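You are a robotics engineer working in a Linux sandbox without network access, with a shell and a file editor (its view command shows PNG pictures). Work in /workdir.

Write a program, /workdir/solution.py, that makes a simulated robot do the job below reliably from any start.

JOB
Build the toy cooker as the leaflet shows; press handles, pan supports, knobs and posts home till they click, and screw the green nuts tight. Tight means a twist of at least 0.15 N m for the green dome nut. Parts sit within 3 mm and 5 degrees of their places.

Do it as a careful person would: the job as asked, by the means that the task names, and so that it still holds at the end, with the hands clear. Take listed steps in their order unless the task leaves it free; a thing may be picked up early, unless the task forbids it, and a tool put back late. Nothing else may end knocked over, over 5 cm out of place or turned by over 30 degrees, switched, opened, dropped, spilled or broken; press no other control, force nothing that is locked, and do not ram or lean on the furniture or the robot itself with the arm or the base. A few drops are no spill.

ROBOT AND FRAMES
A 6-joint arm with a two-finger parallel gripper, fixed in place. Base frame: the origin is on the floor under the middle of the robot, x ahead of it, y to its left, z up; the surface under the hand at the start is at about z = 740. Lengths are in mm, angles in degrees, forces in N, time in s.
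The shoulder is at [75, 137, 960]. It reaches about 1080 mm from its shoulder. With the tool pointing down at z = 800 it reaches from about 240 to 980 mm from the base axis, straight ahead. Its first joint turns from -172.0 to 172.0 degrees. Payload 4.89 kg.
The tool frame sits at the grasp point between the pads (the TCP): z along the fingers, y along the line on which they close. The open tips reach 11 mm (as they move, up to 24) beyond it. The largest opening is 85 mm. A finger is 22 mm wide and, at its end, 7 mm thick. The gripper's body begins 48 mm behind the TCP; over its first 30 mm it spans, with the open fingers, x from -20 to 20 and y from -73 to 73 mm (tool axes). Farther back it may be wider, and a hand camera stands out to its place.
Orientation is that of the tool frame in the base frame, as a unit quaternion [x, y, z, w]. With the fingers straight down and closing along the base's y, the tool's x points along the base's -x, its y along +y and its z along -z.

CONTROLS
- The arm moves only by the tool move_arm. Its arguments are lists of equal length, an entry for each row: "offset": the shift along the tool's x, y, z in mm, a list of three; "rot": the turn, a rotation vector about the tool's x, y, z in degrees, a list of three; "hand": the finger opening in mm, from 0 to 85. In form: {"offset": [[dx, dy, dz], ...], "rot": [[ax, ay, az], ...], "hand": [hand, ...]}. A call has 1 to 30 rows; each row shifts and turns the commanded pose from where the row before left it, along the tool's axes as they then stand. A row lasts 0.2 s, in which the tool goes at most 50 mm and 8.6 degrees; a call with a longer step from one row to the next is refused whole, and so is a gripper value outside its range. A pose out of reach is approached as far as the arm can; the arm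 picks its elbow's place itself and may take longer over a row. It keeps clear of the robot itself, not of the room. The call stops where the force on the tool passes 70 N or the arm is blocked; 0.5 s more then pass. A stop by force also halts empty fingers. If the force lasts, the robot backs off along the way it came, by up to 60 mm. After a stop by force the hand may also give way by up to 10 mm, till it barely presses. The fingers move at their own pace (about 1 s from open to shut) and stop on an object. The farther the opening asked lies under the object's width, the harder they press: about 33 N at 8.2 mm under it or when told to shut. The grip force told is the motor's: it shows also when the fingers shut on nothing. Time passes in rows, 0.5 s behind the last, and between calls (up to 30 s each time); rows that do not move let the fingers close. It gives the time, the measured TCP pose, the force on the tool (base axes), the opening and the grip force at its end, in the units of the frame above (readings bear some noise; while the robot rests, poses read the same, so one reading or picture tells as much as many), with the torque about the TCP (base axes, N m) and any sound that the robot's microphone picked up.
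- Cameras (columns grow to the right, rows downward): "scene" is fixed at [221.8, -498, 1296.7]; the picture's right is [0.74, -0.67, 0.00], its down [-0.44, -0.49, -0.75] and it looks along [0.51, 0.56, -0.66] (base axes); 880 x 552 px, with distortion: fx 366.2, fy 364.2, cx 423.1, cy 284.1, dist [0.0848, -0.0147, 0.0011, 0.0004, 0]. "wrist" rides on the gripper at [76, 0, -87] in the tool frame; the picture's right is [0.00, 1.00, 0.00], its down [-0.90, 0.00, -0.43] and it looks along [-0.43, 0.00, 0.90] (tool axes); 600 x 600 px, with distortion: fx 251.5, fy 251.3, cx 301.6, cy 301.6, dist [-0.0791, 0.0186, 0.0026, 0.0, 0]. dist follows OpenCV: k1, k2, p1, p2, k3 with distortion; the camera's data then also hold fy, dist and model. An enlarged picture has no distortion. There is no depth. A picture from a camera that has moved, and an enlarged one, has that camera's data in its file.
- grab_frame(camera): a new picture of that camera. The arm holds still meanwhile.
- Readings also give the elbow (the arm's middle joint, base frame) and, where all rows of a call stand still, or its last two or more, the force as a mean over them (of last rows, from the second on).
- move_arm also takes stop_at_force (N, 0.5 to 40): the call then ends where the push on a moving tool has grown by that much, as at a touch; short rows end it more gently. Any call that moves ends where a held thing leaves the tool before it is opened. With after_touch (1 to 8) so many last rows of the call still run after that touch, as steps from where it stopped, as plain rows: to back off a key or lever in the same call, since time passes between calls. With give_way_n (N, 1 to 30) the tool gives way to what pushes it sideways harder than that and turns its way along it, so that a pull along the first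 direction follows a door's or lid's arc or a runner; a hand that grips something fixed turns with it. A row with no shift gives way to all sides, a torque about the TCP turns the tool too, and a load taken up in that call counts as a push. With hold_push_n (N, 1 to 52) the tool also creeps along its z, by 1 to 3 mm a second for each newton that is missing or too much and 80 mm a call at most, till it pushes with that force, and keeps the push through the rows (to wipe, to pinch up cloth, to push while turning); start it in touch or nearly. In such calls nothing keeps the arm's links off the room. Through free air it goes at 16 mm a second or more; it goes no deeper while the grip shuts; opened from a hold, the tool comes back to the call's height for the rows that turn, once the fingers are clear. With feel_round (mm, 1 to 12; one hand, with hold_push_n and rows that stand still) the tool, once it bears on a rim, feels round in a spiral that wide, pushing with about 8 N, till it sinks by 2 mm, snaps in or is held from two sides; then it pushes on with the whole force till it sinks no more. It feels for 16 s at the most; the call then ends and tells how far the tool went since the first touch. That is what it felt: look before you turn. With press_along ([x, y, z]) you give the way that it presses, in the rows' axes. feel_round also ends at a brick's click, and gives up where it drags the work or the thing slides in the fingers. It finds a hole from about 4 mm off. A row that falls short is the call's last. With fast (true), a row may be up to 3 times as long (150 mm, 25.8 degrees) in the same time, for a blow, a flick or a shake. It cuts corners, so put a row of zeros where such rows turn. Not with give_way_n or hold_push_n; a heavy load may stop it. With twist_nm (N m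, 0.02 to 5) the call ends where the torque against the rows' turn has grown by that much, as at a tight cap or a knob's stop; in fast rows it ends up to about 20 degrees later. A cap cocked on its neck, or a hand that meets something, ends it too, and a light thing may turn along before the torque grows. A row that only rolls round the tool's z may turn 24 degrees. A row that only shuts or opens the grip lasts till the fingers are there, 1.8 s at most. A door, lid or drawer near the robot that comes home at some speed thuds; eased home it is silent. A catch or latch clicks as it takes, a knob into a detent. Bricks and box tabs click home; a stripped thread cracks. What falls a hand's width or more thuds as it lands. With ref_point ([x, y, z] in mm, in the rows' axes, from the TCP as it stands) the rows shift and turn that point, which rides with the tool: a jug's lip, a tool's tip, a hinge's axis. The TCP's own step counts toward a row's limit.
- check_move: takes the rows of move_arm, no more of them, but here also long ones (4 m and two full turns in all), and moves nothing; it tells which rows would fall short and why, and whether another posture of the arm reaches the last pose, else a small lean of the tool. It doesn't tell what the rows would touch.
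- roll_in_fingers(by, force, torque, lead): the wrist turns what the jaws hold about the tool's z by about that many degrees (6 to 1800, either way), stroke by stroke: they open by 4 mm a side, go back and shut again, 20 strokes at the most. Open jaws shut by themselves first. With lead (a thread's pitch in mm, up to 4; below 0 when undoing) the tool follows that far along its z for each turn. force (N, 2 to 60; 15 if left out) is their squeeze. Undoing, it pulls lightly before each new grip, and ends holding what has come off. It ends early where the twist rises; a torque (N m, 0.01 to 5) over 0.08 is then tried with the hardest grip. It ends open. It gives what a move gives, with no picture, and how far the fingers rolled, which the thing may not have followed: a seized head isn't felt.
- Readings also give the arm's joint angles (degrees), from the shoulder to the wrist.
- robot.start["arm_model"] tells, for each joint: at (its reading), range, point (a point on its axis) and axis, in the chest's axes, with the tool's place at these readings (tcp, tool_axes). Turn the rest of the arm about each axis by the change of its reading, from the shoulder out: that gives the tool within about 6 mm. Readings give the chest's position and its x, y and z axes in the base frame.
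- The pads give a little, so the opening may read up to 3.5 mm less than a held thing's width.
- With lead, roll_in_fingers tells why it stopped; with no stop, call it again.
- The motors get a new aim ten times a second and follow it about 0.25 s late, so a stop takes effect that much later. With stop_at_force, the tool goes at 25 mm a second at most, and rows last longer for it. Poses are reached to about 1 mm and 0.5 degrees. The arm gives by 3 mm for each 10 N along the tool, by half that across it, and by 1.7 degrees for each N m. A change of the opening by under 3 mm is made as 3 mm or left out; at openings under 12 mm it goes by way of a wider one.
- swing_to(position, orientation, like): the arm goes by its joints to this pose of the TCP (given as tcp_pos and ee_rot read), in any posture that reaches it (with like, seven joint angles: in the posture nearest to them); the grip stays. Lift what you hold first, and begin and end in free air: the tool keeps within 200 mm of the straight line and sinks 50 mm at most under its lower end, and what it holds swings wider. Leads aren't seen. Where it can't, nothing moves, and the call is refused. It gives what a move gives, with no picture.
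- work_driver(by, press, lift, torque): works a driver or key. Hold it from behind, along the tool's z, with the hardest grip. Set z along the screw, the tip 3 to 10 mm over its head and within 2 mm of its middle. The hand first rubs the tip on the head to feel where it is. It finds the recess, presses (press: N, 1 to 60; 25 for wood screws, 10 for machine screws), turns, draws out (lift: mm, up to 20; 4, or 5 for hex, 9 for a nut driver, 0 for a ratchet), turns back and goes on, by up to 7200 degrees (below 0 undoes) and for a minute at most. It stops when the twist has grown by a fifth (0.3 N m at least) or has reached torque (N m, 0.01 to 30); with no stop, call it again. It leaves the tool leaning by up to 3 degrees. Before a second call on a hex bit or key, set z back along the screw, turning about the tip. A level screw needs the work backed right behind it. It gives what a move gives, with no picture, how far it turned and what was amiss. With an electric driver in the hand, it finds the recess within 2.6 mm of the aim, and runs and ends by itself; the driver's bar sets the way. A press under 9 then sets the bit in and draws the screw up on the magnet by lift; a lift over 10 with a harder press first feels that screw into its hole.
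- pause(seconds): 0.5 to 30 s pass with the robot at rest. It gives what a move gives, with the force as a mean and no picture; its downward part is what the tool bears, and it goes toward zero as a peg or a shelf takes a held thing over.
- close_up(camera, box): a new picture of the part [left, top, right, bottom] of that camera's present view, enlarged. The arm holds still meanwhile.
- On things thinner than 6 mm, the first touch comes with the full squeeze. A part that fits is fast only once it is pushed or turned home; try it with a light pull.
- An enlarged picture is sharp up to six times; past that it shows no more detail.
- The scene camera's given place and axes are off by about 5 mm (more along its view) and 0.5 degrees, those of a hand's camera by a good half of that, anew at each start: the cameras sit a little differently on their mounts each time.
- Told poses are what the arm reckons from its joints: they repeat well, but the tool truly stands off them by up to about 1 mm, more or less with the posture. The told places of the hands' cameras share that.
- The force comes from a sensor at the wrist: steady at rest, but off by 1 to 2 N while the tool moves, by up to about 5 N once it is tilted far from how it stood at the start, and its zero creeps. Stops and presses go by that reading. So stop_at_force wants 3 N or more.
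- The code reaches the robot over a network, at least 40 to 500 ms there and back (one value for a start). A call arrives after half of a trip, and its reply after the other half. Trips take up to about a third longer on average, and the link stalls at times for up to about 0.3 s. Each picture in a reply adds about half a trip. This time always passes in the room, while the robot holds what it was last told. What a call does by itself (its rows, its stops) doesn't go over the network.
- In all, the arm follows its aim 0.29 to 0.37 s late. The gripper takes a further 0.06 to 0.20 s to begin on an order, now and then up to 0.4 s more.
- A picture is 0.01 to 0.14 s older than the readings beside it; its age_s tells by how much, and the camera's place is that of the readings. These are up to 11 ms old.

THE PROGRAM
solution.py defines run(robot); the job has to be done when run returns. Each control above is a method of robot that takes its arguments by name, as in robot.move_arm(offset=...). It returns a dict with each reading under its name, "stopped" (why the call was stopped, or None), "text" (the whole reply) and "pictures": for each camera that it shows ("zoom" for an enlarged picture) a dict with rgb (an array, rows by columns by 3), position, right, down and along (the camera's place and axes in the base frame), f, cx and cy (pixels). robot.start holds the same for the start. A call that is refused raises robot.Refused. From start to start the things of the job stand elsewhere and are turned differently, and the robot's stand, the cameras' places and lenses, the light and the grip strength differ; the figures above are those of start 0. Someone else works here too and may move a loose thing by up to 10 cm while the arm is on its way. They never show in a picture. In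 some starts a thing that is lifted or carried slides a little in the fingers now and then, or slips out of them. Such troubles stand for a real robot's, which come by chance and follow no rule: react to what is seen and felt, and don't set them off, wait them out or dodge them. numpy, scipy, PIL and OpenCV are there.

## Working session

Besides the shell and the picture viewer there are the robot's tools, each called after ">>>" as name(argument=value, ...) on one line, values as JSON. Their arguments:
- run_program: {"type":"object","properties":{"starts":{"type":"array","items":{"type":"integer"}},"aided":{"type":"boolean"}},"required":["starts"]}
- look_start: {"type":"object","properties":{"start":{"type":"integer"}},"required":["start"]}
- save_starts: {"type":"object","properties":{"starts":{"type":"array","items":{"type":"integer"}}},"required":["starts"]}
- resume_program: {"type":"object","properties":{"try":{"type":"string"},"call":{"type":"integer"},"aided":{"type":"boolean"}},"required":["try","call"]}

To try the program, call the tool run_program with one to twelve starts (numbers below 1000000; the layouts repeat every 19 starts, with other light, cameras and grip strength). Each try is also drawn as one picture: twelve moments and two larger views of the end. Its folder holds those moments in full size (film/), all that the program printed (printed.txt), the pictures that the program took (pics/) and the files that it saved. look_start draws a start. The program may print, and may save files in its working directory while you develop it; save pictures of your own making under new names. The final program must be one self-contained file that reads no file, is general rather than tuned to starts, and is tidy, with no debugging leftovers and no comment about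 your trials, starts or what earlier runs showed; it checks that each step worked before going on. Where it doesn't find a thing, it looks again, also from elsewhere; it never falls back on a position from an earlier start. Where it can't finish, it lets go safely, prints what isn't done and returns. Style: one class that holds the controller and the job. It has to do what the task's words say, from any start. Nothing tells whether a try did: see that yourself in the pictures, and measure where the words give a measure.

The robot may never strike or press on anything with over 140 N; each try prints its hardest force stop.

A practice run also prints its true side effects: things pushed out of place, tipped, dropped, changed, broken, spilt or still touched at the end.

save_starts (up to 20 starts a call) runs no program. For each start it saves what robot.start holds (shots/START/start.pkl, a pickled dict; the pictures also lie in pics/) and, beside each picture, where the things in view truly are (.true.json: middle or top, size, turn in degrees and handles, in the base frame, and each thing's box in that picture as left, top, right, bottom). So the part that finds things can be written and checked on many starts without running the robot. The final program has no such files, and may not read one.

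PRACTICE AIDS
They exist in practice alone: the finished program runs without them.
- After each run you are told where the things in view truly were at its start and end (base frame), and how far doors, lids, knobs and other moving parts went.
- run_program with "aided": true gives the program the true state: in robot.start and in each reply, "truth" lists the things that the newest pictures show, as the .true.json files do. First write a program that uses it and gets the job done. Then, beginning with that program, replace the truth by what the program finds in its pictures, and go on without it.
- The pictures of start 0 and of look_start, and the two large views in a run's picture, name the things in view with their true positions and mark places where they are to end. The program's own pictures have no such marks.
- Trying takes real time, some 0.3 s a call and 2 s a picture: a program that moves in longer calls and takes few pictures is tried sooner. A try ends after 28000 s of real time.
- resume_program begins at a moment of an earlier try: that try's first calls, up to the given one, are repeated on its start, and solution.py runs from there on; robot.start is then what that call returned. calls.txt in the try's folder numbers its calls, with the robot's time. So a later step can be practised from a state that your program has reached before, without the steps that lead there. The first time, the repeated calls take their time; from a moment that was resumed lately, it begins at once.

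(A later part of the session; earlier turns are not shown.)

```bash
cd /workdir; grep -E "^settle|corr" runs/008_start0/printed.txt | sed 's/array//g' | head -48; grep -A14 "^time: 168" runs/008_start0/printed.txt | head -20; ls runs/008_start0 runs/008_start0/pics | grep -v json | tr '\n' ' '
```

```text
settle (([-0.43,  0.  , -1.18]), ([0.  , 0.04, 0.  ])) [-0.23  0.4  -1.18] [-0.23  0.4  -1.18]
   corr (([ 0.77, -0.4 ,  1.02]), ([0.  , 0.04, 0.  ]))
   corr (([0.07, 0.2 , 0.12]), ([0.  , 0.04, 0.  ]))
settle (([-0.6,  0.3, -0.4]), ([ 0.2 , -0.11, -0.1 ])) [-0.5 -0.1 -0.3] [-0.5 -0.1 -0.3]
   corr (([-0.4, -0.1, -0.3]), ([ 0.2 , -0.11, -0.  ]))
   corr (([0.2, 0.7, 0.6]), ([ 0.2 , -0.11, -0.  ]))
settle (([-0.1,  0.7,  0.6]), ([0.1 , 0.06, 0.1 ])) [0.  0.7 0.9] [0.  0.7 0.9]
   corr (([ 0.7,  0.1, -0.2]), ([0.1 , 0.06, 0.1 ]))
   corr (([ 0.2, -0.7, -0. ]), ([0.1 , 0.06, 0.  ]))
settle (([-0.49, -0.3 , -0.6 ]), ([0.33, 0.14, 0.1 ])) [-0.59 -0.3  -0.5 ] [-0.59 -0.3  -0.5 ]
   corr (([-0.29, -0.3 , -0.2 ]), ([0.33, 0.14, 0.21]))
   corr (([ 0.81,  0.4 , -0.  ]), ([0.33, 0.14, 0.21]))
settle (([0.6 , 0.33, 0.82]), ([-0.09, -0.25,  0.03])) [0.7  0.53 0.62] [0.7  0.53 0.62]
   corr (([ 0.1 , -0.47, -0.48]), ([-0.09, -0.22, -0.13]))
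   corr (([ 0.1 , -0.37, -0.48]), ([-0.09, -0.22, -0.13]))
settle (([ 0.  ,  0.5 , -0.29]), ([ 0.11, -0.11,  0.23])) [0.1  0.5  0.01] [0.1  0.5  0.01]
   corr (([-0.5 , -0.2 ,  0.21]), ([ 0.  , -0.11,  0.11]))
   corr (([-0.5 , -0.2 ,  0.21]), ([ 0.  , -0.11,  0.11]))
settle (([ 0.23,  0.  , -0.6 ]), ([0.06, 0.32, 0.21])) [ 0.23  0.2  -0.5 ] [ 0.23  0.2  -0.5 ]
   corr (([0.03, 0.2 , 0.5 ]), ([-0.04,  0.25,  0.05]))
   corr (([ 0.23,  0.1 , -0.4 ]), ([-0.04,  0.25,  0.05]))
settle (([-0.27, -0.1 , -0.4 ]), ([0.1 , 0.21, 0.2 ])) [-0.37 -0.3  -0.3 ] [-0.37 -0.3  -0.4 ]
   corr (([ 1.13,  0.  , -0.2 ]), ([ 0.05,  0.1 , -0.16]))
   corr (([-0.47, -0.1 ,  0.9 ]), ([ 0.05,  0.1 , -0.16]))
settle (([-0.69,  0.15,  0.62]), ([ 0.06, -0.21,  0.27])) [-0.69  0.05  0.72] [-0.69  0.05  0.72]
   corr (([-0.49, -0.15, -0.38]), ([ 0.07, -0.18,  0.42]))
   corr (([ 1.01, -0.25, -0.38]), ([ 0.07, -0.18,  0.42]))
settle (([ 0.05,  0.1 , -0.16]), ([ 0.09, -0.31,  0.13])) [ 0.25 -0.2  -0.56] [ 0.25 -0.2  -0.46]
   corr (([ 0.35, -0.1 ,  0.64]), ([ 0.09, -0.2 ,  0.13]))
   corr (([-0.25,  0.3 , -0.46]), ([ 0.09, -0.2 ,  0.13]))
settle (([-0.32,  0.5 , -0.91]), ([-0.11,  0.04,  0.02])) [-0.32  0.3  -0.51] [-0.32  0.3  -0.61]
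   corr (([ 0.78, -0.7 ,  0.19]), ([0.  , 0.04, 0.  ]))
   corr (([-0.22,  0.1 ,  0.39]), ([0.  , 0.04, 0.  ]))
settle (([-0.42,  0.5 , -0.01]), ([ 0.  , -0.18,  0.  ])) [-0.52  0.6  -0.11] [-0.42  0.6  -0.11]
   corr (([ 0.18, -0.1 , -0.41]), ([0.  , 0.04, 0.  ]))
   corr (([-0.42,  0.4 ,  0.49]), ([0.  , 0.04, 0.  ]))
settle (([-0.66, -0.21,  0.47]), ([ 0.09, -0.09, -0.21])) [-0.56 -0.01  0.47] [-0.56 -0.01  0.47]
   corr (([ 0.54,  0.49, -0.33]), ([0.02, 0.1 , 0.18]))
   corr (([-0.36, -0.21,  0.47]), ([0.02, 0.1 , 0.18]))
settle (([ 0.24,  0.09, -0.03]), ([-0.  ,  0.32,  0.38])) [-0.16 -0.21  0.17] [-0.16 -0.21  0.17]
   corr (([-0.16, -0.21,  0.17]), ([0.04, 0.11, 0.08]))
   corr (([-0.16, -0.21,  0.17]), ([0.04, 0.11, 0.08]))
settle (([-0.06,  0.21, -0.63]), ([-0.29,  0.13, -0.11])) [ 0.04  0.11 -0.33] [ 0.04  0.11 -0.43]
   corr (([0.14, 0.01, 0.67]), ([-0.28,  0.02,  0.17]))
   corr (([ 0.24,  0.11, -0.43]), ([-0.28,  0.02,  0.17]))
settle (([ 0.1,  0.3, -0.9]), ([-0.23,  0.11, -0.23])) [ 0.1 -0.2 -0.7] [ 0.1 -0.2 -0.8]
   corr (([ 0.1, -0.2,  0.2]), ([-0.11,  0.  , -0.23]))
   corr (([ 0.1, -0.2,  0.1]), ([-0.11,  0.  , -0.23]))
time: 168.1
tcp_pos: [620.0, 329.3, 763.9]
ee_rot: [0.002, 1.0, -0.001, -0.001]
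wrist_force: [-1.0, 0.3, 0.1]
wrist_torque: [-0.06, -0.15, 0.02]
grip_width: 30.5
gripper_force: 0.1
joint angles: [18.6, 38.9, 0.0, 97.7, 136.5, 90.1, 18.8]
elbow: [311.1, 91.8, 1291.0]
joints allow a turn about the tool's z of: [150.0, -190.0]
ches
[620.0, 329.4, 763.9] [-0.7, 0.1, 0.3]
settle (array([-0.1,  0.6, -0.2]), array([-0.11,  0.  , -0.23])) [-0.1  0.4 -0.1] [-0.1  0.4 -0.1]
   corr (array([-0.1,  0.4, -0.1]), array([-0.11,  0.  , -0.23]))
   corr (array([ 0.5, -0.3,  0. ]), array([-0.11,  0.  , -0.23]))
runs/008_start0: calls.txt film film.png log.pkl pics printed.txt solution.py  runs/008_start0/pics: 000_scene.png 000_wrist.png 007_zoom.png 014_zoom.png 022_zoom.png 029_zoom.png 036_zoom.png 044_zoom.png 051_zoom.png 059_zoom.png 066_zoom.png 073_zoom.png 081_zoom.png 088_zoom.png 095_zoom.png 102_zoom.png 109_zoom.png 120_wrist.png 132_wrist.png 144_wrist.png 155_wrist.png 
```

```bash
cd /workdir; cat > w/cal1.py <<'EOF'
import glob, json, numpy as np, cv2, pickle
from PIL import Image
from scipy.spatial.transform import Rotation as Rot
from scipy.optimize import least_squares
np.set_printoptions(precision=2, suppress=True, linewidth=160)
fs = sorted(glob.glob('runs/008_start0/pics/*zoom.png'))
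pics = []
for f in fs:
    j = json.load(open(f[:-3] + 'json')); j['rgb'] = np.array(Image.open(f).convert('RGB'))
    R = np.array([j['right'], j['down'], j['along']]).T
    u, _, vt = np.linalg.svd(R); j['R'] = u @ vt; j['p'] = np.array(j['position']); pics.append(j)
def cam(j, d):
    return j['R'] @ Rot.from_rotvec(d[3:6], degrees=True).as_matrix(), j['p'] + j['R'] @ d[:3]
def proj(j, d, P):
    R, p = cam(j, d); q = (P - p) @ R
    return q[..., :2] / q[..., 2:] * j['f'] + [j['cx'], j['cy']]
def back(j, d, uv, z):
    R, p = cam(j, d); r = np.c_[(uv - [j['cx'], j['cy']]) / j['f'], np.ones(len(uv))] @ R.T
    return p + r * ((z - p[2]) / r[:, 2])[:, None]
Rz = lambda a: Rot.from_euler('z', a, degrees=True).as_matrix()
obs = []
for i, j in enumerate(pics):
    a = j['rgb'].astype(float)
    red = (a[..., 0] - a[..., 1]) / (a[..., 0] + 1)
    n, lab, st, ce = cv2.connectedComponentsWithStats((red > 0.5).astype(np.uint8))
    pts = []
    for k in range(1, n):
        if st[k, 4] < 3 or st[k, 4] > 600: continue
        m = cv2.dilate((lab == k).astype(np.uint8), np.ones((5, 5))) > 0
        ring = (cv2.dilate(m.astype(np.uint8), np.ones((3, 3))) > 0) & ~m
        w = np.clip(np.median(a[ring][:, 1]) - a[..., 1], 0, None) * m
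        yy, xx = np.nonzero(m); w = w[m]
        pts.append([(xx * w).sum() / w.sum(), (yy * w).sum() / w.sum(), st[k, 4]])
    if not pts: obs.append(None); continue
    pts = np.array(pts)
    B = (back(j, np.zeros(6), pts[:, :2], 800) - [676, -76, 0]) @ Rz(-170)
    ok = (B[:, 0] > 0) & (B[:, 0] < 150) & (B[:, 1] > -90) & (B[:, 1] < -20)
    obs.append((pts[ok], B[ok]))
    if i == 11: print(np.c_[B[ok], pts[ok, 2]])
    print(i, ok.sum(), B[ok].mean(0) if ok.any() else None)
pickle.dump((pics, obs), open('w/cal1.pkl', 'wb'))
EOF
python3 w/cal1.py
```

```text
0 12 [ 72.45 -52.52 800.  ]
1 12 [ 74.29 -53.48 800.  ]
2 11 [ 73.32 -55.9  800.  ]
3 9 [ 75.15 -57.5  800.  ]
4 12 [ 75.08 -55.12 800.  ]
5 12 [ 71.99 -52.11 800.  ]
6 10 [ 73.8  -52.85 800.  ]
7 9 [ 72.41 -56.55 800.  ]
8 12 [ 69.36 -54.53 800.  ]
9 12 [ 78.03 -53.61 800.  ]
[[126.87 -57.87 800.   141.  ]
 [121.9  -71.87 800.   188.  ]
 [120.77 -44.46 800.   111.  ]
 [107.03 -38.94 800.    81.  ]
 [ 92.43 -71.84 800.    16.  ]
 [ 93.35 -44.45 800.    57.  ]
 [ 87.4  -58.02 800.    36.  ]
 [ 51.92 -58.05 800.   144.  ]
 [ 46.97 -72.04 800.   185.  ]
 [ 45.82 -44.65 800.   115.  ]
 [ 32.08 -39.13 800.    81.  ]
 [ 17.53 -72.02 800.    18.  ]
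 [ 18.44 -44.64 800.    56.  ]
 [ 12.5  -58.2  800.    35.  ]]
11 14 [ 69.64 -55.44 800.  ]
12 12 [ 69.13 -54.79 800.  ]
13 0 None
14 1 [ 14.43 -58.21 800.  ]
```

```bash
cd /workdir; cat > w/shape.py <<'EOF'
"""dev tool: multi-view edge fitting with free shape parameters"""
import glob, json, numpy as np, cv2, pickle
from PIL import Image
from scipy.spatial.transform import Rotation as Rot
from scipy.optimize import least_squares
from scipy.ndimage import map_coordinates, gaussian_filter1d
np.set_printoptions(precision=2, suppress=True, linewidth=160)
def load(f):
    j = json.load(open(f[:-3] + 'json')); j['rgb'] = np.array(Image.open(f).convert('RGB'))
    R = np.array([j['right'], j['down'], j['along']]).T
    u, _, vt = np.linalg.svd(R); j['R'] = u @ vt; j['p'] = np.array(j['position']); j['name'] = f
    return j
def cam(j, d):
    return j['R'] @ Rot.from_rotvec(d[3:6], degrees=True).as_matrix(), j['p'] + j['R'] @ d[:3]
def proj(j, d, P):
    R, p = cam(j, d); q = (P - p) @ R
    return q[..., :2] / q[..., 2:] * j['f'] + [j['cx'], j['cy']]
def back(j, d, uv, z):
    uv = np.atleast_2d(np.array(uv, float))
    R, p = cam(j, d); r = np.c_[(uv - [j['cx'], j['cy']]) / j['f'], np.ones(len(uv))] @ R.T
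    return p + r * ((z - p[2]) / r[:, 2])[:, None]
Rz = lambda a: Rot.from_euler('z', a, degrees=True).as_matrix()
def lathe(prof, x=0, y=0, n=48):
    a = np.arange(n) * 2 * np.pi / n
    return np.concatenate([np.c_[x + r * np.cos(a), y + r * np.sin(a), np.full(n, z)] for r, z in prof])
def box(x0, x1, y0, y1, z0, z1):
    return np.array([[x, y, z] for x in (x0, x1) for y in (y0, y1) for z in {z0, z1}] if z0 == z1 else [[x, y, z] for x in (x0, x1) for y in (y0, y1) for z in (z0, z1)], float)
def rrect(a, b, r, z, n=8):
    out = []
    for k, (sx, sy) in enumerate([(1, 1), (-1, 1), (-1, -1), (1, -1)]):
        t = (k + np.linspace(0, 1, n)) * np.pi / 2
        out.append(np.c_[sx * (a - r) + r * np.cos(t), sy * (b - r) + r * np.sin(t), np.full(n, z)])
    return np.concatenate(out)
def samples(uvs, groups, step=3):
    hulls = [cv2.convexHull(u.astype(np.float32), returnPoints=False)[:, 0] for u in uvs]
    out = []; off = np.cumsum([0] + [len(u) for u in uvs])
    for k, (u, h) in enumerate(zip(uvs, hulls)):
        if groups[k] is None: continue
        q = u[h]; d = np.roll(q, -1, 0) - q; L = np.linalg.norm(d, axis=1); cs = np.r_[0, np.cumsum(L)]
        s = np.linspace(0, cs[-1], max(8, min(600, int(cs[-1] / step))), endpoint=False) + 0.3
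        i = np.clip(np.searchsorted(cs, s) - 1, 0, len(L) - 1); t = (s - cs[i]) / L[i]
        p = q[i] + d[i] * t[:, None]; n = np.c_[d[i, 1], -d[i, 0]] / L[i, None]
        ok = np.ones(len(p), bool)
        for m, (u2, h2) in enumerate(zip(uvs, hulls)):
            if m != k and (groups[m] == groups[k] or groups[m] is None):
                q2 = u2[h2]; d2 = np.roll(q2, -1, 0) - q2; n2 = np.c_[d2[:, 1], -d2[:, 0]]; n2 /= np.linalg.norm(n2, axis=1)[:, None] + 1e-9
                ok &= (p @ n2.T - (q2 * n2).sum(1)).max(1) > 1.5
        out.append(np.c_[off[k] + h[i], off[k] + np.roll(h, -1)[i], t, p, n][ok])
    return np.concatenate(out)
def edges(j, p, n, reach, chan=None):
    s = np.arange(-reach - 2, reach + 2.01, 0.5)
    xy = p[:, None] + n[:, None] * s[None, :, None]
    img = j['rgb'].astype(np.float32) if chan is None else chan(j['rgb'].astype(np.float32))
    if img.ndim == 2: img = img[..., None]
    v = np.stack([map_coordinates(img[..., c], [xy[..., 1], xy[..., 0]], order=1, mode='nearest') for c in range(img.shape[2])], -1)
    g = np.linalg.norm(gaussian_filter1d(v, 1.6, axis=1, order=1), axis=2) * 2
    k = np.argmax((g * np.exp(-0.5 * (s / reach) ** 2))[:, 4:-4], 1) + 4; r = np.arange(len(p))
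    k += np.where(g[r, k + 1] > g[r, k], 1, np.where(g[r, k - 1] > g[r, k], -1, 0))
    a, b, c = g[r, k - 1], g[r, k], g[r, k + 1]
    off = s[k] + 0.25 * (a - c) / np.minimum(a - 2 * b + c, -1e-6)
    H, W = img.shape[:2]
    ok = (b >= a) & (b >= c) & (b > 3) & (p > 4).all(1) & (p[:, 0] < W - 5) & (p[:, 1] < H - 5)
    return off, ok
def fit(pics, model, par, free, d=None, reaches=(10, 6, 3, 2, 2), out=None, percam=0, chan=None, fitcam=False, quiet=False):
    par = dict(par); d = np.zeros(6) if d is None else d.copy(); ex = np.zeros((len(pics), 6))
    for reach in reaches:
        sol, gr = model(par); data = []
        for j, e in zip(pics, ex):
            S = samples([proj(j, d + e, v) for v in sol], gr)
            off, ok = edges(j, S[:, 3:5], S[:, 5:7], reach, chan)
            data.append((S[ok], (S[:, 3:5] + S[:, 5:7] * off[:, None])[ok], S))
        def unpack(x):
            p = dict(par); p.update(zip(free, x)); k = len(free); dd = d; ee = ex
            if fitcam: dd = x[k:k + 6]; k += 6
            if percam: ee = x[k:].reshape(-1, 6)
            return p, dd, ee
        def res(x):
            p, dd, ee = unpack(x); V = np.concatenate(model(p)[0]); r = []
            for j, (S, E, _), e in zip(pics, data, ee):
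                P = V[S[:, 0].astype(int)] * (1 - S[:, 2:3]) + V[S[:, 1].astype(int)] * S[:, 2:3]
                r.append(((proj(j, dd + e, P) - E) * S[:, 5:7]).sum(1))
            if percam: r.append((ee / [percam, percam, percam, percam / 5, percam / 5, percam / 5]).ravel() * 0.3)
            r.append((x[:len(free)] - x0[:len(free)]) * 0.05)
            return np.concatenate(r)
        x0 = np.r_[[par[k] for k in free], d if fitcam else [], ex.ravel() if percam else []]
        s = least_squares(res, x0, loss='cauchy', f_scale=max(0.5, reach / 4), max_nfev=8)
        par, d, ex = unpack(s.x)
    if not quiet: print({k: round(float(par[k]), 2) for k in free}, 'med', np.median(np.abs(s.fun)).round(2), len(s.fun))
    if out:
        sol, gr = model(par); ims = []
        for j, e in zip(pics, ex):
            im = j['rgb'].copy()
            for p in samples([proj(j, d + e, v) for v in sol], gr)[:, 3:5]:
                if 0 <= p[0] < im.shape[1] - 1 and 0 <= p[1] < im.shape[0] - 1: im[int(round(p[1])), int(round(p[0]))] = (255, 0, 255)
            ims.append(im[:600, :600])
        while len(ims) > 3 and len(ims) % 3: ims.append(np.zeros_like(ims[0]))
        Image.fromarray(np.vstack([np.hstack(ims[i:i + 3]) for i in range(0, len(ims), 3)])).save(out)
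    return par, d, ex
EOF
cat > w/body1.py <<'EOF'
import sys; sys.path.insert(0,'w')
from shape import *
pics = [load(f) for f in sorted(glob.glob('runs/008_start0/pics/*zoom.png'))]
j = pics[0]
# rough
import pickle
_, obs = pickle.load(open('w/cal1.pkl','rb'))
ang = [225,180,135,90,45,0,-45]
ang = [223,178,135,90,45,2,-43]
def dots(kx,ky,r): return np.array([[k+r*np.cos(np.radians(a)),ky+r*np.sin(np.radians(a)),0] for k in (kx,kx+75) for a in ang])
D=dots(32,-57,20)
def res(x):
    r=[]
    for j,o in zip(pics,obs):
        if o is None or len(o[0])<5: continue
        i=np.argmin(np.linalg.norm((o[1][:,None,:2]-D[None,:,:2]),axis=2),1)
        P=D[i]@Rz(x[9]).T+x[6:9]
        r.append((proj(j,x[:6],P)-o[0][:,:2]).ravel())
    return np.concatenate(r)
s=least_squares(res,np.r_[np.zeros(6),676,-76,800,-170],loss='soft_l1'); print(s.x,np.abs(s.fun).mean())
d=s.x[:6]
j5=load('runs/005_start0/pics/024_zoom.png')
px=np.array([[1013,625],[1107,1116],[789,1173],[765,708],[855,691],[878,824],[787,840],[978,646],[998,643],[1002,669],[982,672],[906,739],[928,736],[930,757],[909,760],[1059,1078],[1080,1075],[1085,1103],[1064,1107],[905,677],[932,816],[933,944],[957,1072],[809,967],[831,1094]],float)-[600,600]
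px=599-px
print((back(j5,d,px,s.x[8])-s.x[6:9])@Rz(s.x[9]))
EOF
python3 w/body1.py
```

```text
[   2.26   -1.63   -1.5    -0.25    0.09    0.26  675.08  -71.68  800.59 -170.07] 0.3932707714073832
[[-150.3   100.59    0.  ]
 [ 149.4    99.93    0.  ]
 [ 148.85  -89.83    0.  ]
 [-126.73  -57.2     0.  ]
 [-127.26   -1.53    0.  ]
 [ -44.64   -2.11    0.  ]
 [ -44.88  -57.7     0.  ]
 [-141.28   77.17    0.  ]
 [-140.92   89.5     0.  ]
 [-124.62   88.9     0.  ]
 [-124.97   76.59    0.  ]
 [ -92.62   23.72    0.  ]
 [ -92.04   37.16    0.  ]
 [ -79.17   36.03    0.  ]
 [ -79.64   23.21    0.  ]
 [ 122.77   76.37    0.  ]
 [ 123.24   88.88    0.  ]
 [ 139.73   88.66    0.  ]
 [ 139.83   76.07    0.  ]
 [-130.33   29.94    0.  ]
 [ -43.61   30.74    0.  ]
 [  32.08   17.47    0.  ]
 [ 108.71   17.82    0.  ]
 [  32.4   -57.68    0.  ]
 [ 108.19  -57.67    0.  ]]
```

```bash
cd /workdir; cat > w/body2.py <<'EOF'
import sys; sys.path.insert(0,'w')
from shape import *
pics = [load(f) for f in sorted(glob.glob('runs/008_start0/pics/*zoom.png'))]
par = dict(X=676,Y=-76,Z=800,yaw=-170,a=150,b=95,sx=-86,sy=-34.7,sa=41.2,sb=27.9,tx=-86,ty=25,ta=6.5,px=132,py=78,pa=8.3,pb=6.3,
  k1=32,k2=108,ky=-62,dr=19.8,r1=-130,r2=-43,ry=25,h1=32,h2=108,hy=13,pr=4,ph=12,hr=7,hh=10,ht=19,ch=1.2,kh=12,da=45)
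def flat(p):
    s=[box(-p['a'],p['a'],-p['b'],p['b'],0,0), box(p['sx']-p['sa'],p['sx']+p['sa'],p['sy']-p['sb'],p['sy']+p['sb'],0,0),
       box(p['tx']-p['ta'],p['tx']+p['ta'],p['ty']-p['ta'],p['ty']+p['ta'],0,0)]
    for k in (-1,1): s.append(box(k*p['px']-p['pa'],k*p['px']+p['pa'],p['py']-p['pb'],p['py']+p['pb'],0,0))
    for k in (p['k1'],p['k2']):
        for i in range(7):
            a=np.radians(90+(3-i)*p['da']); s.append(lathe([(p['d0']+i*p['d1'],0)],k+p['dr']*np.cos(a),p['ky']+p['dr']*np.sin(a),16))
    return s
par.update(d0=0.75,d1=0.28)
def W(p,s): return [v@Rz(p['yaw']).T+[p['X'],p['Y'],p['Z']] for v in s]
def m1(p):
    s=flat(p); return W(p,s), list(range(len(s)))
d=np.array([2.26,-1.63,-1.5,-0.25,0.09,0.26])
par,d,ex=fit(pics,m1,par,['X','Y','Z','yaw'],d,fitcam=True,reaches=(6,3))
print(d)
par,d,ex=fit(pics,m1,par,'X Y Z yaw a b sx sy sa sb tx ty ta px py pa pb k1 k2 ky dr d0 d1 da'.split(),d,fitcam=True,reaches=(3,2))
print(d)
par,d,ex=fit(pics,m1,par,'X Y Z yaw a b sx sy sa sb tx ty ta px py pa pb k1 k2 ky dr d0 d1 da'.split(),d,fitcam=True,percam=0.3,reaches=(2,))
print(d); print(ex)
pickle.dump((par,d,ex),open('w/body2.pkl','wb'))
EOF
time python3 w/body2.py
```

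```text
{'X': 676.95, 'Y': -76.45, 'Z': 800.4, 'yaw': -169.83} med 0.34 10420
[ 1.61 -1.41 -0.72 -0.2   0.21  0.03]
{'X': 677.03, 'Y': -76.5, 'Z': 800.46, 'yaw': -169.92, 'a': 150.03, 'b': 95.04, 'sx': -84.98, 'sy': -34.99, 'sa': 41.44, 'sb': 27.94, 'tx': -84.96, 'ty': 25.01, 'ta': 6.29, 'px': 131.97, 'py': 78.01, 'pa': 8.3, 'pb': 6.27, 'k1': 33.01, 'k2': 108.03, 'ky': -62.06, 'dr': 19.79, 'd0': 0.87, 'd1': 0.27, 'da': 43.93} med 0.19 10307
[ 1.62 -1.45 -0.83 -0.21  0.2   0.07]
{'X': 676.71, 'Y': -76.53, 'Z': 800.61, 'yaw': -169.83, 'a': 149.99, 'b': 95.05, 'sx': -84.95, 'sy': -34.98, 'sa': 41.38, 'sb': 27.93, 'tx': -84.96, 'ty': 25.04, 'ta': 6.29, 'px': 131.93, 'py': 77.95, 'pa': 8.28, 'pb': 6.26, 'k1': 33.03, 'k2': 108.04, 'ky': -62.03, 'dr': 19.78, 'd0': 0.87, 'd1': 0.28, 'da': 43.95} med 0.09 10396
[ 1.75 -1.45 -0.93 -0.2   0.19 -0.03]
[[-0.04  0.11  0.14  0.04 -0.04  0.01]
 [ 0.12 -0.01 -0.77  0.   -0.09 -0.03]
 [ 0.05  0.    0.25 -0.08 -0.04 -0.03]
 [ 0.   -0.09 -0.06 -0.09 -0.01  0.  ]
 [ 0.02  0.04 -0.16 -0.   -0.05  0.02]
 [ 0.05  0.09 -0.09  0.05  0.02 -0.01]
 [ 0.11  0.09  0.2  -0.01  0.07  0.02]
 [ 0.03  0.    0.02 -0.04  0.04  0.03]
 [-0.06 -0.    0.36  0.03  0.07  0.02]
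 [-0.   -0.01  0.08  0.03  0.   -0.03]
 [ 0.04 -0.02  0.01  0.06  0.01 -0.  ]
 [-0.04  0.04  0.14  0.07 -0.05  0.02]
 [-0.14 -0.14 -0.09 -0.02  0.09  0.01]
 [-0.05  0.06 -0.3   0.01  0.07  0.03]
 [ 0.05 -0.17  0.15 -0.05 -0.1  -0.12]]
real	0m5.602s
user	0m7.890s
sys	0m0.306s
```

```bash
cd /workdir; cat > w/body3.py <<'EOF'
import sys; sys.path.insert(0,'w')
from shape import *
pics = [load(f) for f in sorted(glob.glob('runs/008_start0/pics/*zoom.png'))]
par,d,ex=pickle.load(open('w/body2.pkl','rb'))
for j,e in zip(pics,ex):
    j['R'],j['p']=cam(j,d+e)
def W(p,s): return [v@Rz(p['yaw']).T+[p['X'],p['Y'],p['Z']] for v in s]
par.update(r1=-129,r2=-41,ry=25,h1=33,h2=108,hy=13,kr=4,kh=12,hch=1,pch=1.2,hr2=4,kch=1.2)
def peg(r,h,c,x,y): return lathe([(r,0),(r,h-c),(r-c,h)],x,y)
def m(p):
    s=[peg(p['pr'],p['ph'],p['pch'],p['r1'],p['ry']),peg(p['pr'],p['ph'],p['pch'],p['r2'],p['ry']),
       peg(p['kr'],p['kh'],p['kch'],p['k1'],p['ky']),peg(p['kr'],p['kh'],p['kch'],p['k2'],p['ky'])]
    for k in ('h1','h2'): s+= [peg(p['hr'],p['hh'],p['hch'],p[k],p['hy']),peg(p['hr2'],p['ht'],p['ch'],p[k],p['hy'])]
    return W(p,s),[0,1,2,3,4,4,5,5]
chan=lambda a: 400*(a[...,0]-a[...,2])/(a[...,0]+a[...,2]+5)
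par,_,_=fit(pics[10:],m,par,'r1 r2 ry h1 h2 hy k1 k2 ky pr ph pch kr kh kch hr hh hch hr2 ht ch'.split(),reaches=(8,5,3,2,2),out='w/a.png',chan=chan)
par,_,_=fit(pics[10:],m,par,'r1 r2 ry h1 h2 hy k1 k2 ky pr ph pch kr kh kch hr hh hch hr2 ht ch'.split(),reaches=(2,2))
# parts from run 005
P={int(f.split('/')[-1][:3]):load(f) for f in sorted(glob.glob('runs/005_start0/pics/*zoom.png'))}
def Wp(p,s): return [v@Rz(p['yaw']).T+[p['X'],p['Y'],p['Z']] for v in s]
Z=740.6
def sink(p): return Wp(p,[np.r_[rrect(p['a'],p['b'],p['r'],p['h']),rrect(p['a'],p['b'],p['r'],p['h']-2),rrect(p['a0'],p['b0'],p['r0'],0)],lathe([(p['dr'],p['dz'])])]),[0,1]
q,_,_=fit([P[4],P[9]],sink,dict(X=742,Y=265,Z=Z,yaw=0,a=42.5,b=29,r=9,h=32,a0=38,b0=25,r0=7,dr=7,dz=2),'X Y yaw a b r h a0 b0 r0 dr dz'.split(),d,out='w/b.png')
def ring(p): return Wp(p,[lathe([(p['r'],0),(p['r'],p['h']-1),(p['r']-1,p['h'])]),lathe([(p['ri'],p['h'])])]),[0,1]
fit([P[14]],ring,dict(X=527,Y=236,Z=Z,yaw=0,r=28,h=10,ri=7.5),'X Y r h ri'.split(),d)
def cyl(p): return Wp(p,[lathe([(p['r'],0),(p['r'],p['h']-p['c']),(p['r']-.3*p['c'],p['h']-.3*p['c']),(p['r']-p['c'],p['h'])])]),[0]
fit([P[19]],cyl,dict(X=704,Y=177,Z=Z,yaw=0,r=12,h=18,c=2),'X Y r h c'.split(),d)
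fit([P[14]],cyl,dict(X=528,Y=320,Z=Z,yaw=0,r=15,h=18,c=2),'X Y r h c'.split(),d)
def nut(p):
    t=np.linspace(0,np.pi/2,7)
    return Wp(p,[lathe([(p['r'],0)]+[(p['r']*np.cos(a)+1e-3,p['h0']+(p['h']-p['h0'])*np.sin(a)) for a in t])]),[0]
fit([P[69],P[49],P[39]],nut,dict(X=608,Y=-425,Z=Z,yaw=0,r=13,h=25,h0=14),'X Y r h h0'.split(),d,out='w/c.png')
def sup(p): return Wp(p,[lathe([(p['r'],0),(p['r'],p['hh'])]),box(-p['a'],p['a'],-p['t'],p['t'],p['z0'],p['h']),box(-p['t'],p['t'],-p['a'],p['a'],p['z0'],p['h'])]),[0,0,0]
fit([P[69],P[74]],sup,dict(X=674,Y=-479,Z=Z,yaw=-21,r=11,hh=13,a=29,t=2.75,z0=0,h=13),'X Y yaw r hh a t z0 h'.split(),d)
EOF
time python3 w/body3.py; python3 -c "
from PIL import Image
a,b,c=[Image.open(f'w/{k}.png') for k in 'abc']
W=Image.new('RGB',(1800,1800)); W.paste(a,(0,0)); W.paste(b.crop((0,0,600,600)),(1200,600)); W.paste(c,(0,1200)); W.save('w/a.png')"
```

```text
{'r1': -127.91, 'r2': -41.97, 'ry': 24.95, 'h1': 33.05, 'h2': 108.03, 'hy': 11.98, 'k1': 33.1, 'k2': 108.02, 'ky': -62.01, 'pr': 3.86, 'ph': 10.43, 'pch': 1.84, 'kr': 3.83, 'kh': 10.24, 'kch': 1.76, 'hr': 6.86, 'hh': 9.71, 'hch': 1.23, 'hr2': 3.82, 'ht': 18.69, 'ch': 1.91} med 0.21 564
{'r1': -127.89, 'r2': -41.98, 'ry': 24.96, 'h1': 33.11, 'h2': 108.03, 'hy': 12.02, 'k1': 33.11, 'k2': 108.03, 'ky': -61.95, 'pr': 3.94, 'ph': 10.5, 'pch': 1.92, 'kr': 3.9, 'kh': 10.38, 'kch': 1.85, 'hr': 6.92, 'hh': 9.71, 'hch': 1.24, 'hr2': 3.89, 'ht': 18.79, 'ch': 1.94} med 0.26 575
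{'X': 743.08, 'Y': 265.65, 'yaw': 0.37, 'a': 42.0, 'b': 28.91, 'r': 7.93, 'h': 32.07, 'a0': 36.53, 'b0': 26.28, 'r0': 8.46, 'dr': 6.94, 'dz': 4.57} med 0.2 1042
{'X': 527.88, 'Y': 235.89, 'r': 28.04, 'h': 9.99, 'ri': 7.62} med 0.09 309
{'X': 705.14, 'Y': 176.98, 'r': 12.01, 'h': 18.17, 'c': 3.39} med 0.11 177
{'X': 530.29, 'Y': 320.19, 'r': 15.47, 'h': 17.08, 'c': 3.72} med 0.19 119Traceback (most recent call last):
  File "/workdir/w/body3.py", line 32, in <module>
    fit([P[69],P[49],P[39]],nut,dict(X=608,Y=-425,Z=Z,yaw=0,r=13,h=25,h0=14),'X Y r h h0'.split(),d,out='w/c.png')
               ~^^^^
KeyError: 49

real	0m4.083s
user	0m4.655s
sys	0m0.239s
Traceback (most recent call last):
  File "<string>", line 3, in <module>
    a,b,c=[Image.open(f'w/{k}.png') for k in 'abc']
           ~~~~~~~~~~^^^^^^^^^^^^^^
FileNotFoundError: [Errno 2] No such file or directory: 'w/c.png'
```

View /workdir/w/a.png

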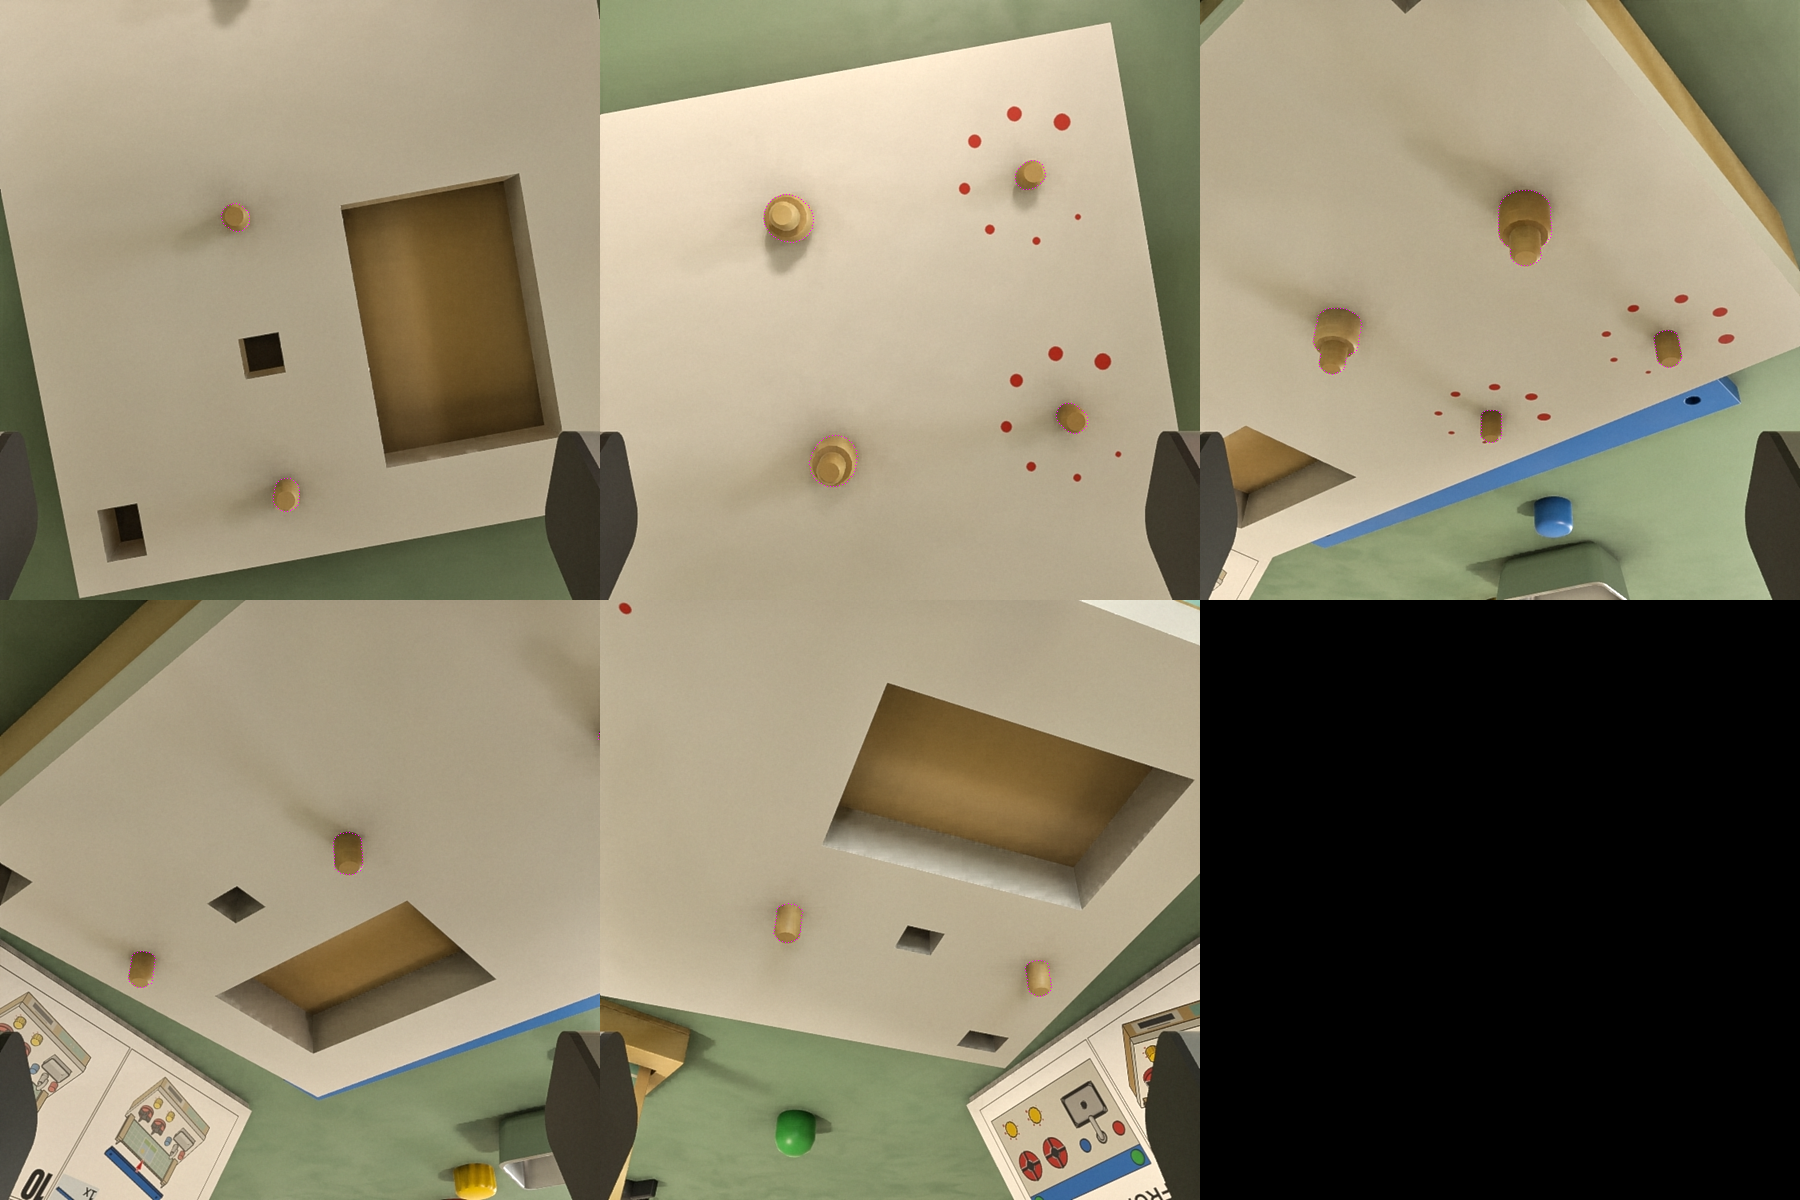

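```bash
cd /workdir; cat > w/parts2.py <<'EOF'
import sys; sys.path.insert(0,'w')
from shape import *
par,d,ex=pickle.load(open('w/body2.pkl','rb'))
P={int(f.split('/')[-1][:3]):load(f) for f in sorted(glob.glob('runs/005_start0/pics/*zoom.png'))}
print(list(P))
def Wp(p,s): return [v@Rz(p['yaw']).T+[p['X'],p['Y'],p['Z']] for v in s]
Z=740.6
def nut(p):
    t=np.linspace(0,np.pi/2,7)
    return Wp(p,[lathe([(p['r'],0)]+[(p['r']*np.cos(a)+1e-3,p['h0']+(p['h']-p['h0'])*np.sin(a)) for a in t])]),[0]
fit([P[69],P[48],P[39]],nut,dict(X=608,Y=-425,Z=Z,yaw=0,r=13,h=25,h0=14),'X Y r h h0'.split(),d)
def sup(p): return Wp(p,[lathe([(p['r'],0),(p['r'],p['hh'])]),box(-p['a'],p['a'],-p['t'],p['t'],p['z0'],p['h']),box(-p['t'],p['t'],-p['a'],p['a'],p['z0'],p['h'])]),[0,0,0]
fit([P[69],P[74]],sup,dict(X=674,Y=-479,Z=Z,yaw=-21,r=11,hh=13,a=29,t=2.75,z0=0,h=13),'X Y yaw r hh a t z0 h'.split(),d,percam=1)
# block
def block(p):
    return Wp(p,[box(-p['a'],p['a'],-p['b'],p['b'],0,p['h']),box(p['hx']-p['ha'],p['hx']+p['ha'],p['hy']-p['ha'],p['hy']+p['ha'],p['h'],p['h']),
      box(-p['pa'],p['pa'],p['py']-p['pt'],p['py']+p['pt'],4,p['ph'])]),[0,1,0]
q,_,_=fit([P[39],P[48],P[54],P[43]],block,dict(X=600,Y=-309,Z=Z,yaw=-8,a=135,b=45,h=20,hx=90,hy=-25,ha=6.5,pa=125,py=25,pt=2.5,ph=92),'X Y yaw a b h hx hy ha pa py pt ph'.split(),d,percam=0.5,reaches=(12,8,5,3,2))
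def post(p):
    s=[];g=[]
    for k,x in enumerate((p['x1'],p['x2'])):
        s+=[box(x-p['a'],x-p['g'],p['y']-p['b'],p['y']+p['b'],20,p['h']),box(x+p['g'],x+p['a'],p['y']-p['b'],p['y']+p['b'],20,p['h']),lathe([(p['r'],p['h']),(p['r'],p['t']-1),(p['r']-1,p['t'])],x,p['y'])]; g+=[k]*3
    return Wp(p,s),g
q2=dict(X=q['X'],Y=q['Y'],Z=Z,yaw=q['yaw'],x1=-90,x2=0,y=-25,a=10,b=11,g=3,h=110,r=3,t=129)
q2,_,_=fit([P[39],P[48],P[54],P[43]],post,q2,'x1 x2 y a b g h r t'.split(),d,percam=0.5,reaches=(8,5,3,2))
def both(p):
    a,b=block(q); c,e=post(q2); return a+c,b+[k+5 for k in e]
fit([P[39],P[48],P[43]],both,q,['X'],d,out='w/b.png',reaches=(2,))
# spout: axis along local z, hook toward local +x
def sphere(c,r):
    t=np.linspace(-1.5,1.5,9); return lathe([(r*np.cos(a),r*np.sin(a)) for a in t],n=16)+c
def spout(p):
    s=[box(-p['t'],p['t'],-p['t'],p['t'],-p['tl'],0),lathe([(p['r1'],0),(p['r1'],p['h1']),(p['r2'],p['h1']+1.5)]),lathe([(p['r2'],0),(p['r2'],p['h2'])])]
    path=[[0,0,p['h2']]]
    for a in np.linspace(0,np.pi/2,5): path.append([p['b1']*(1-np.cos(a)),0,p['top']-p['b1']+p['b1']*np.sin(a)])
    for a in np.linspace(0,np.pi/2,5): path.append([p['out']-p['b2']+p['b2']*np.sin(a),0,p['top']-p['b2']+p['b2']*np.cos(a)])
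    path=np.array(path)
    for a,b in zip(path[:-1],path[1:]): s.append(np.r_[sphere(a,p['r']),sphere(b,p['r'])])
    s.append(lathe([(p['r'],p['end']),(p['r'],p['top']-p['b2'])],p['out'],0))
    R=Rz(p['yaw'])@Rot.from_euler('y',p['pitch'],degrees=True).as_matrix()@Rot.from_euler('x',p['roll'],degrees=True).as_matrix()@np.array([[0,0,1],[1,0,0],[0,1,0.]])
    return [v@R.T+[p['X'],p['Y'],p['Z']] for v in s],[0]*len(s)
j=P[59]; px=599-(np.array([[1506,770],[1447,700],[1592,872],[1636,940],[1540,1045],[1483,1003]])-[1200,600])
B=back(j,d,px,750); print(B); v=B[2]-B[1]; print(np.degrees(np.arctan2(v[1],v[0])))
q=dict(X=B[0,0],Y=B[0,1],Z=Z+11,yaw=np.degrees(np.arctan2(v[1],v[0])),pitch=3,roll=180,t=6,tl=15,r1=11,h1=4,r2=9.5,h2=28,b1=12,b2=8,top=55,out=36,r=4.75,end=38)
for roll in (0,180):
    q['roll']=roll; s=spout(q)[0]; print(roll,s[-1].mean(0))
q['roll']=0 if np.linalg.norm(spout(dict(q,roll=0))[0][-1].mean(0)[:2]-B[5,:2])<20 else 180
q,_,_=fit([P[59],P[64],P[39]],spout,q,'X Y Z yaw pitch roll t tl r1 h1 r2 h2 b1 b2 top out r end'.split(),d,percam=0.5,out='w/c.png',reaches=(14,10,6,4,3,2),chan=lambda a:300*(2*a[...,1]-a[...,0]-a[...,2])/(a.sum(-1)+10))
EOF
time python3 w/parts2.py; python3 -c "
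from PIL import Image
b,c=[Image.open(f'w/{k}.png') for k in 'bc']
W=Image.new('RGB',(1800,1200)); W.paste(b,(0,0)); W.paste(c,(0,600)); W.save('w/a.png')"
```

```text
[4, 9, 14, 19, 24, 29, 34, 39, 43, 48, 54, 59, 64, 69, 74]
{'X': 609.7, 'Y': -424.84, 'r': 12.78, 'h': 26.29, 'h0': 11.98} med 0.42 263
{'X': 676.14, 'Y': -478.83, 'yaw': -20.64, 'r': 10.65, 'hh': 11.21, 'a': 28.73, 't': 2.83, 'z0': 1.08, 'h': 12.76} med 0.17 727
{'X': 601.32, 'Y': -309.48, 'yaw': -8.22, 'a': 135.13, 'b': 45.1, 'h': 20.04, 'hx': 90.04, 'hy': -25.0, 'ha': 6.88, 'pa': 124.87, 'py': 25.11, 'pt': 2.55, 'ph': 91.1} med 0.08 1977
{'x1': -89.81, 'x2': 0.64, 'y': -24.85, 'a': 9.67, 'b': 10.91, 'g': 3.57, 'h': 109.03, 'r': 3.02, 't': 127.36} med 0.3 1338
{'X': 601.32} med 0.75 2385
[[ 543.09 -405.71  750.  ]
 [ 557.5  -393.59  750.  ]
 [ 522.21 -423.27  750.  ]
 [ 508.36 -432.2   750.  ]
 [ 487.03 -412.68  750.  ]
 [ 495.52 -401.09  750.  ]]
-139.93719200418278
0 [ 533.78 -460.58  749.38]
180 [ 487.43 -405.47  749.38]
{'X': 546.2, 'Y': -402.54, 'Z': 752.14, 'yaw': -140.29, 'pitch': 4.98, 'roll': 183.96, 't': 6.05, 'tl': 13.78, 'r1': 10.24, 'h1': 6.2, 'r2': 9.28, 'h2': 31.01, 'b1': 14.31, 'b2': 7.84, 'top': 54.74, 'out': 34.07, 'r': 5.08, 'end': 38.09} med 0.31 455
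real	0m9.459s
user	0m11.621s
sys	0m0.194s
```

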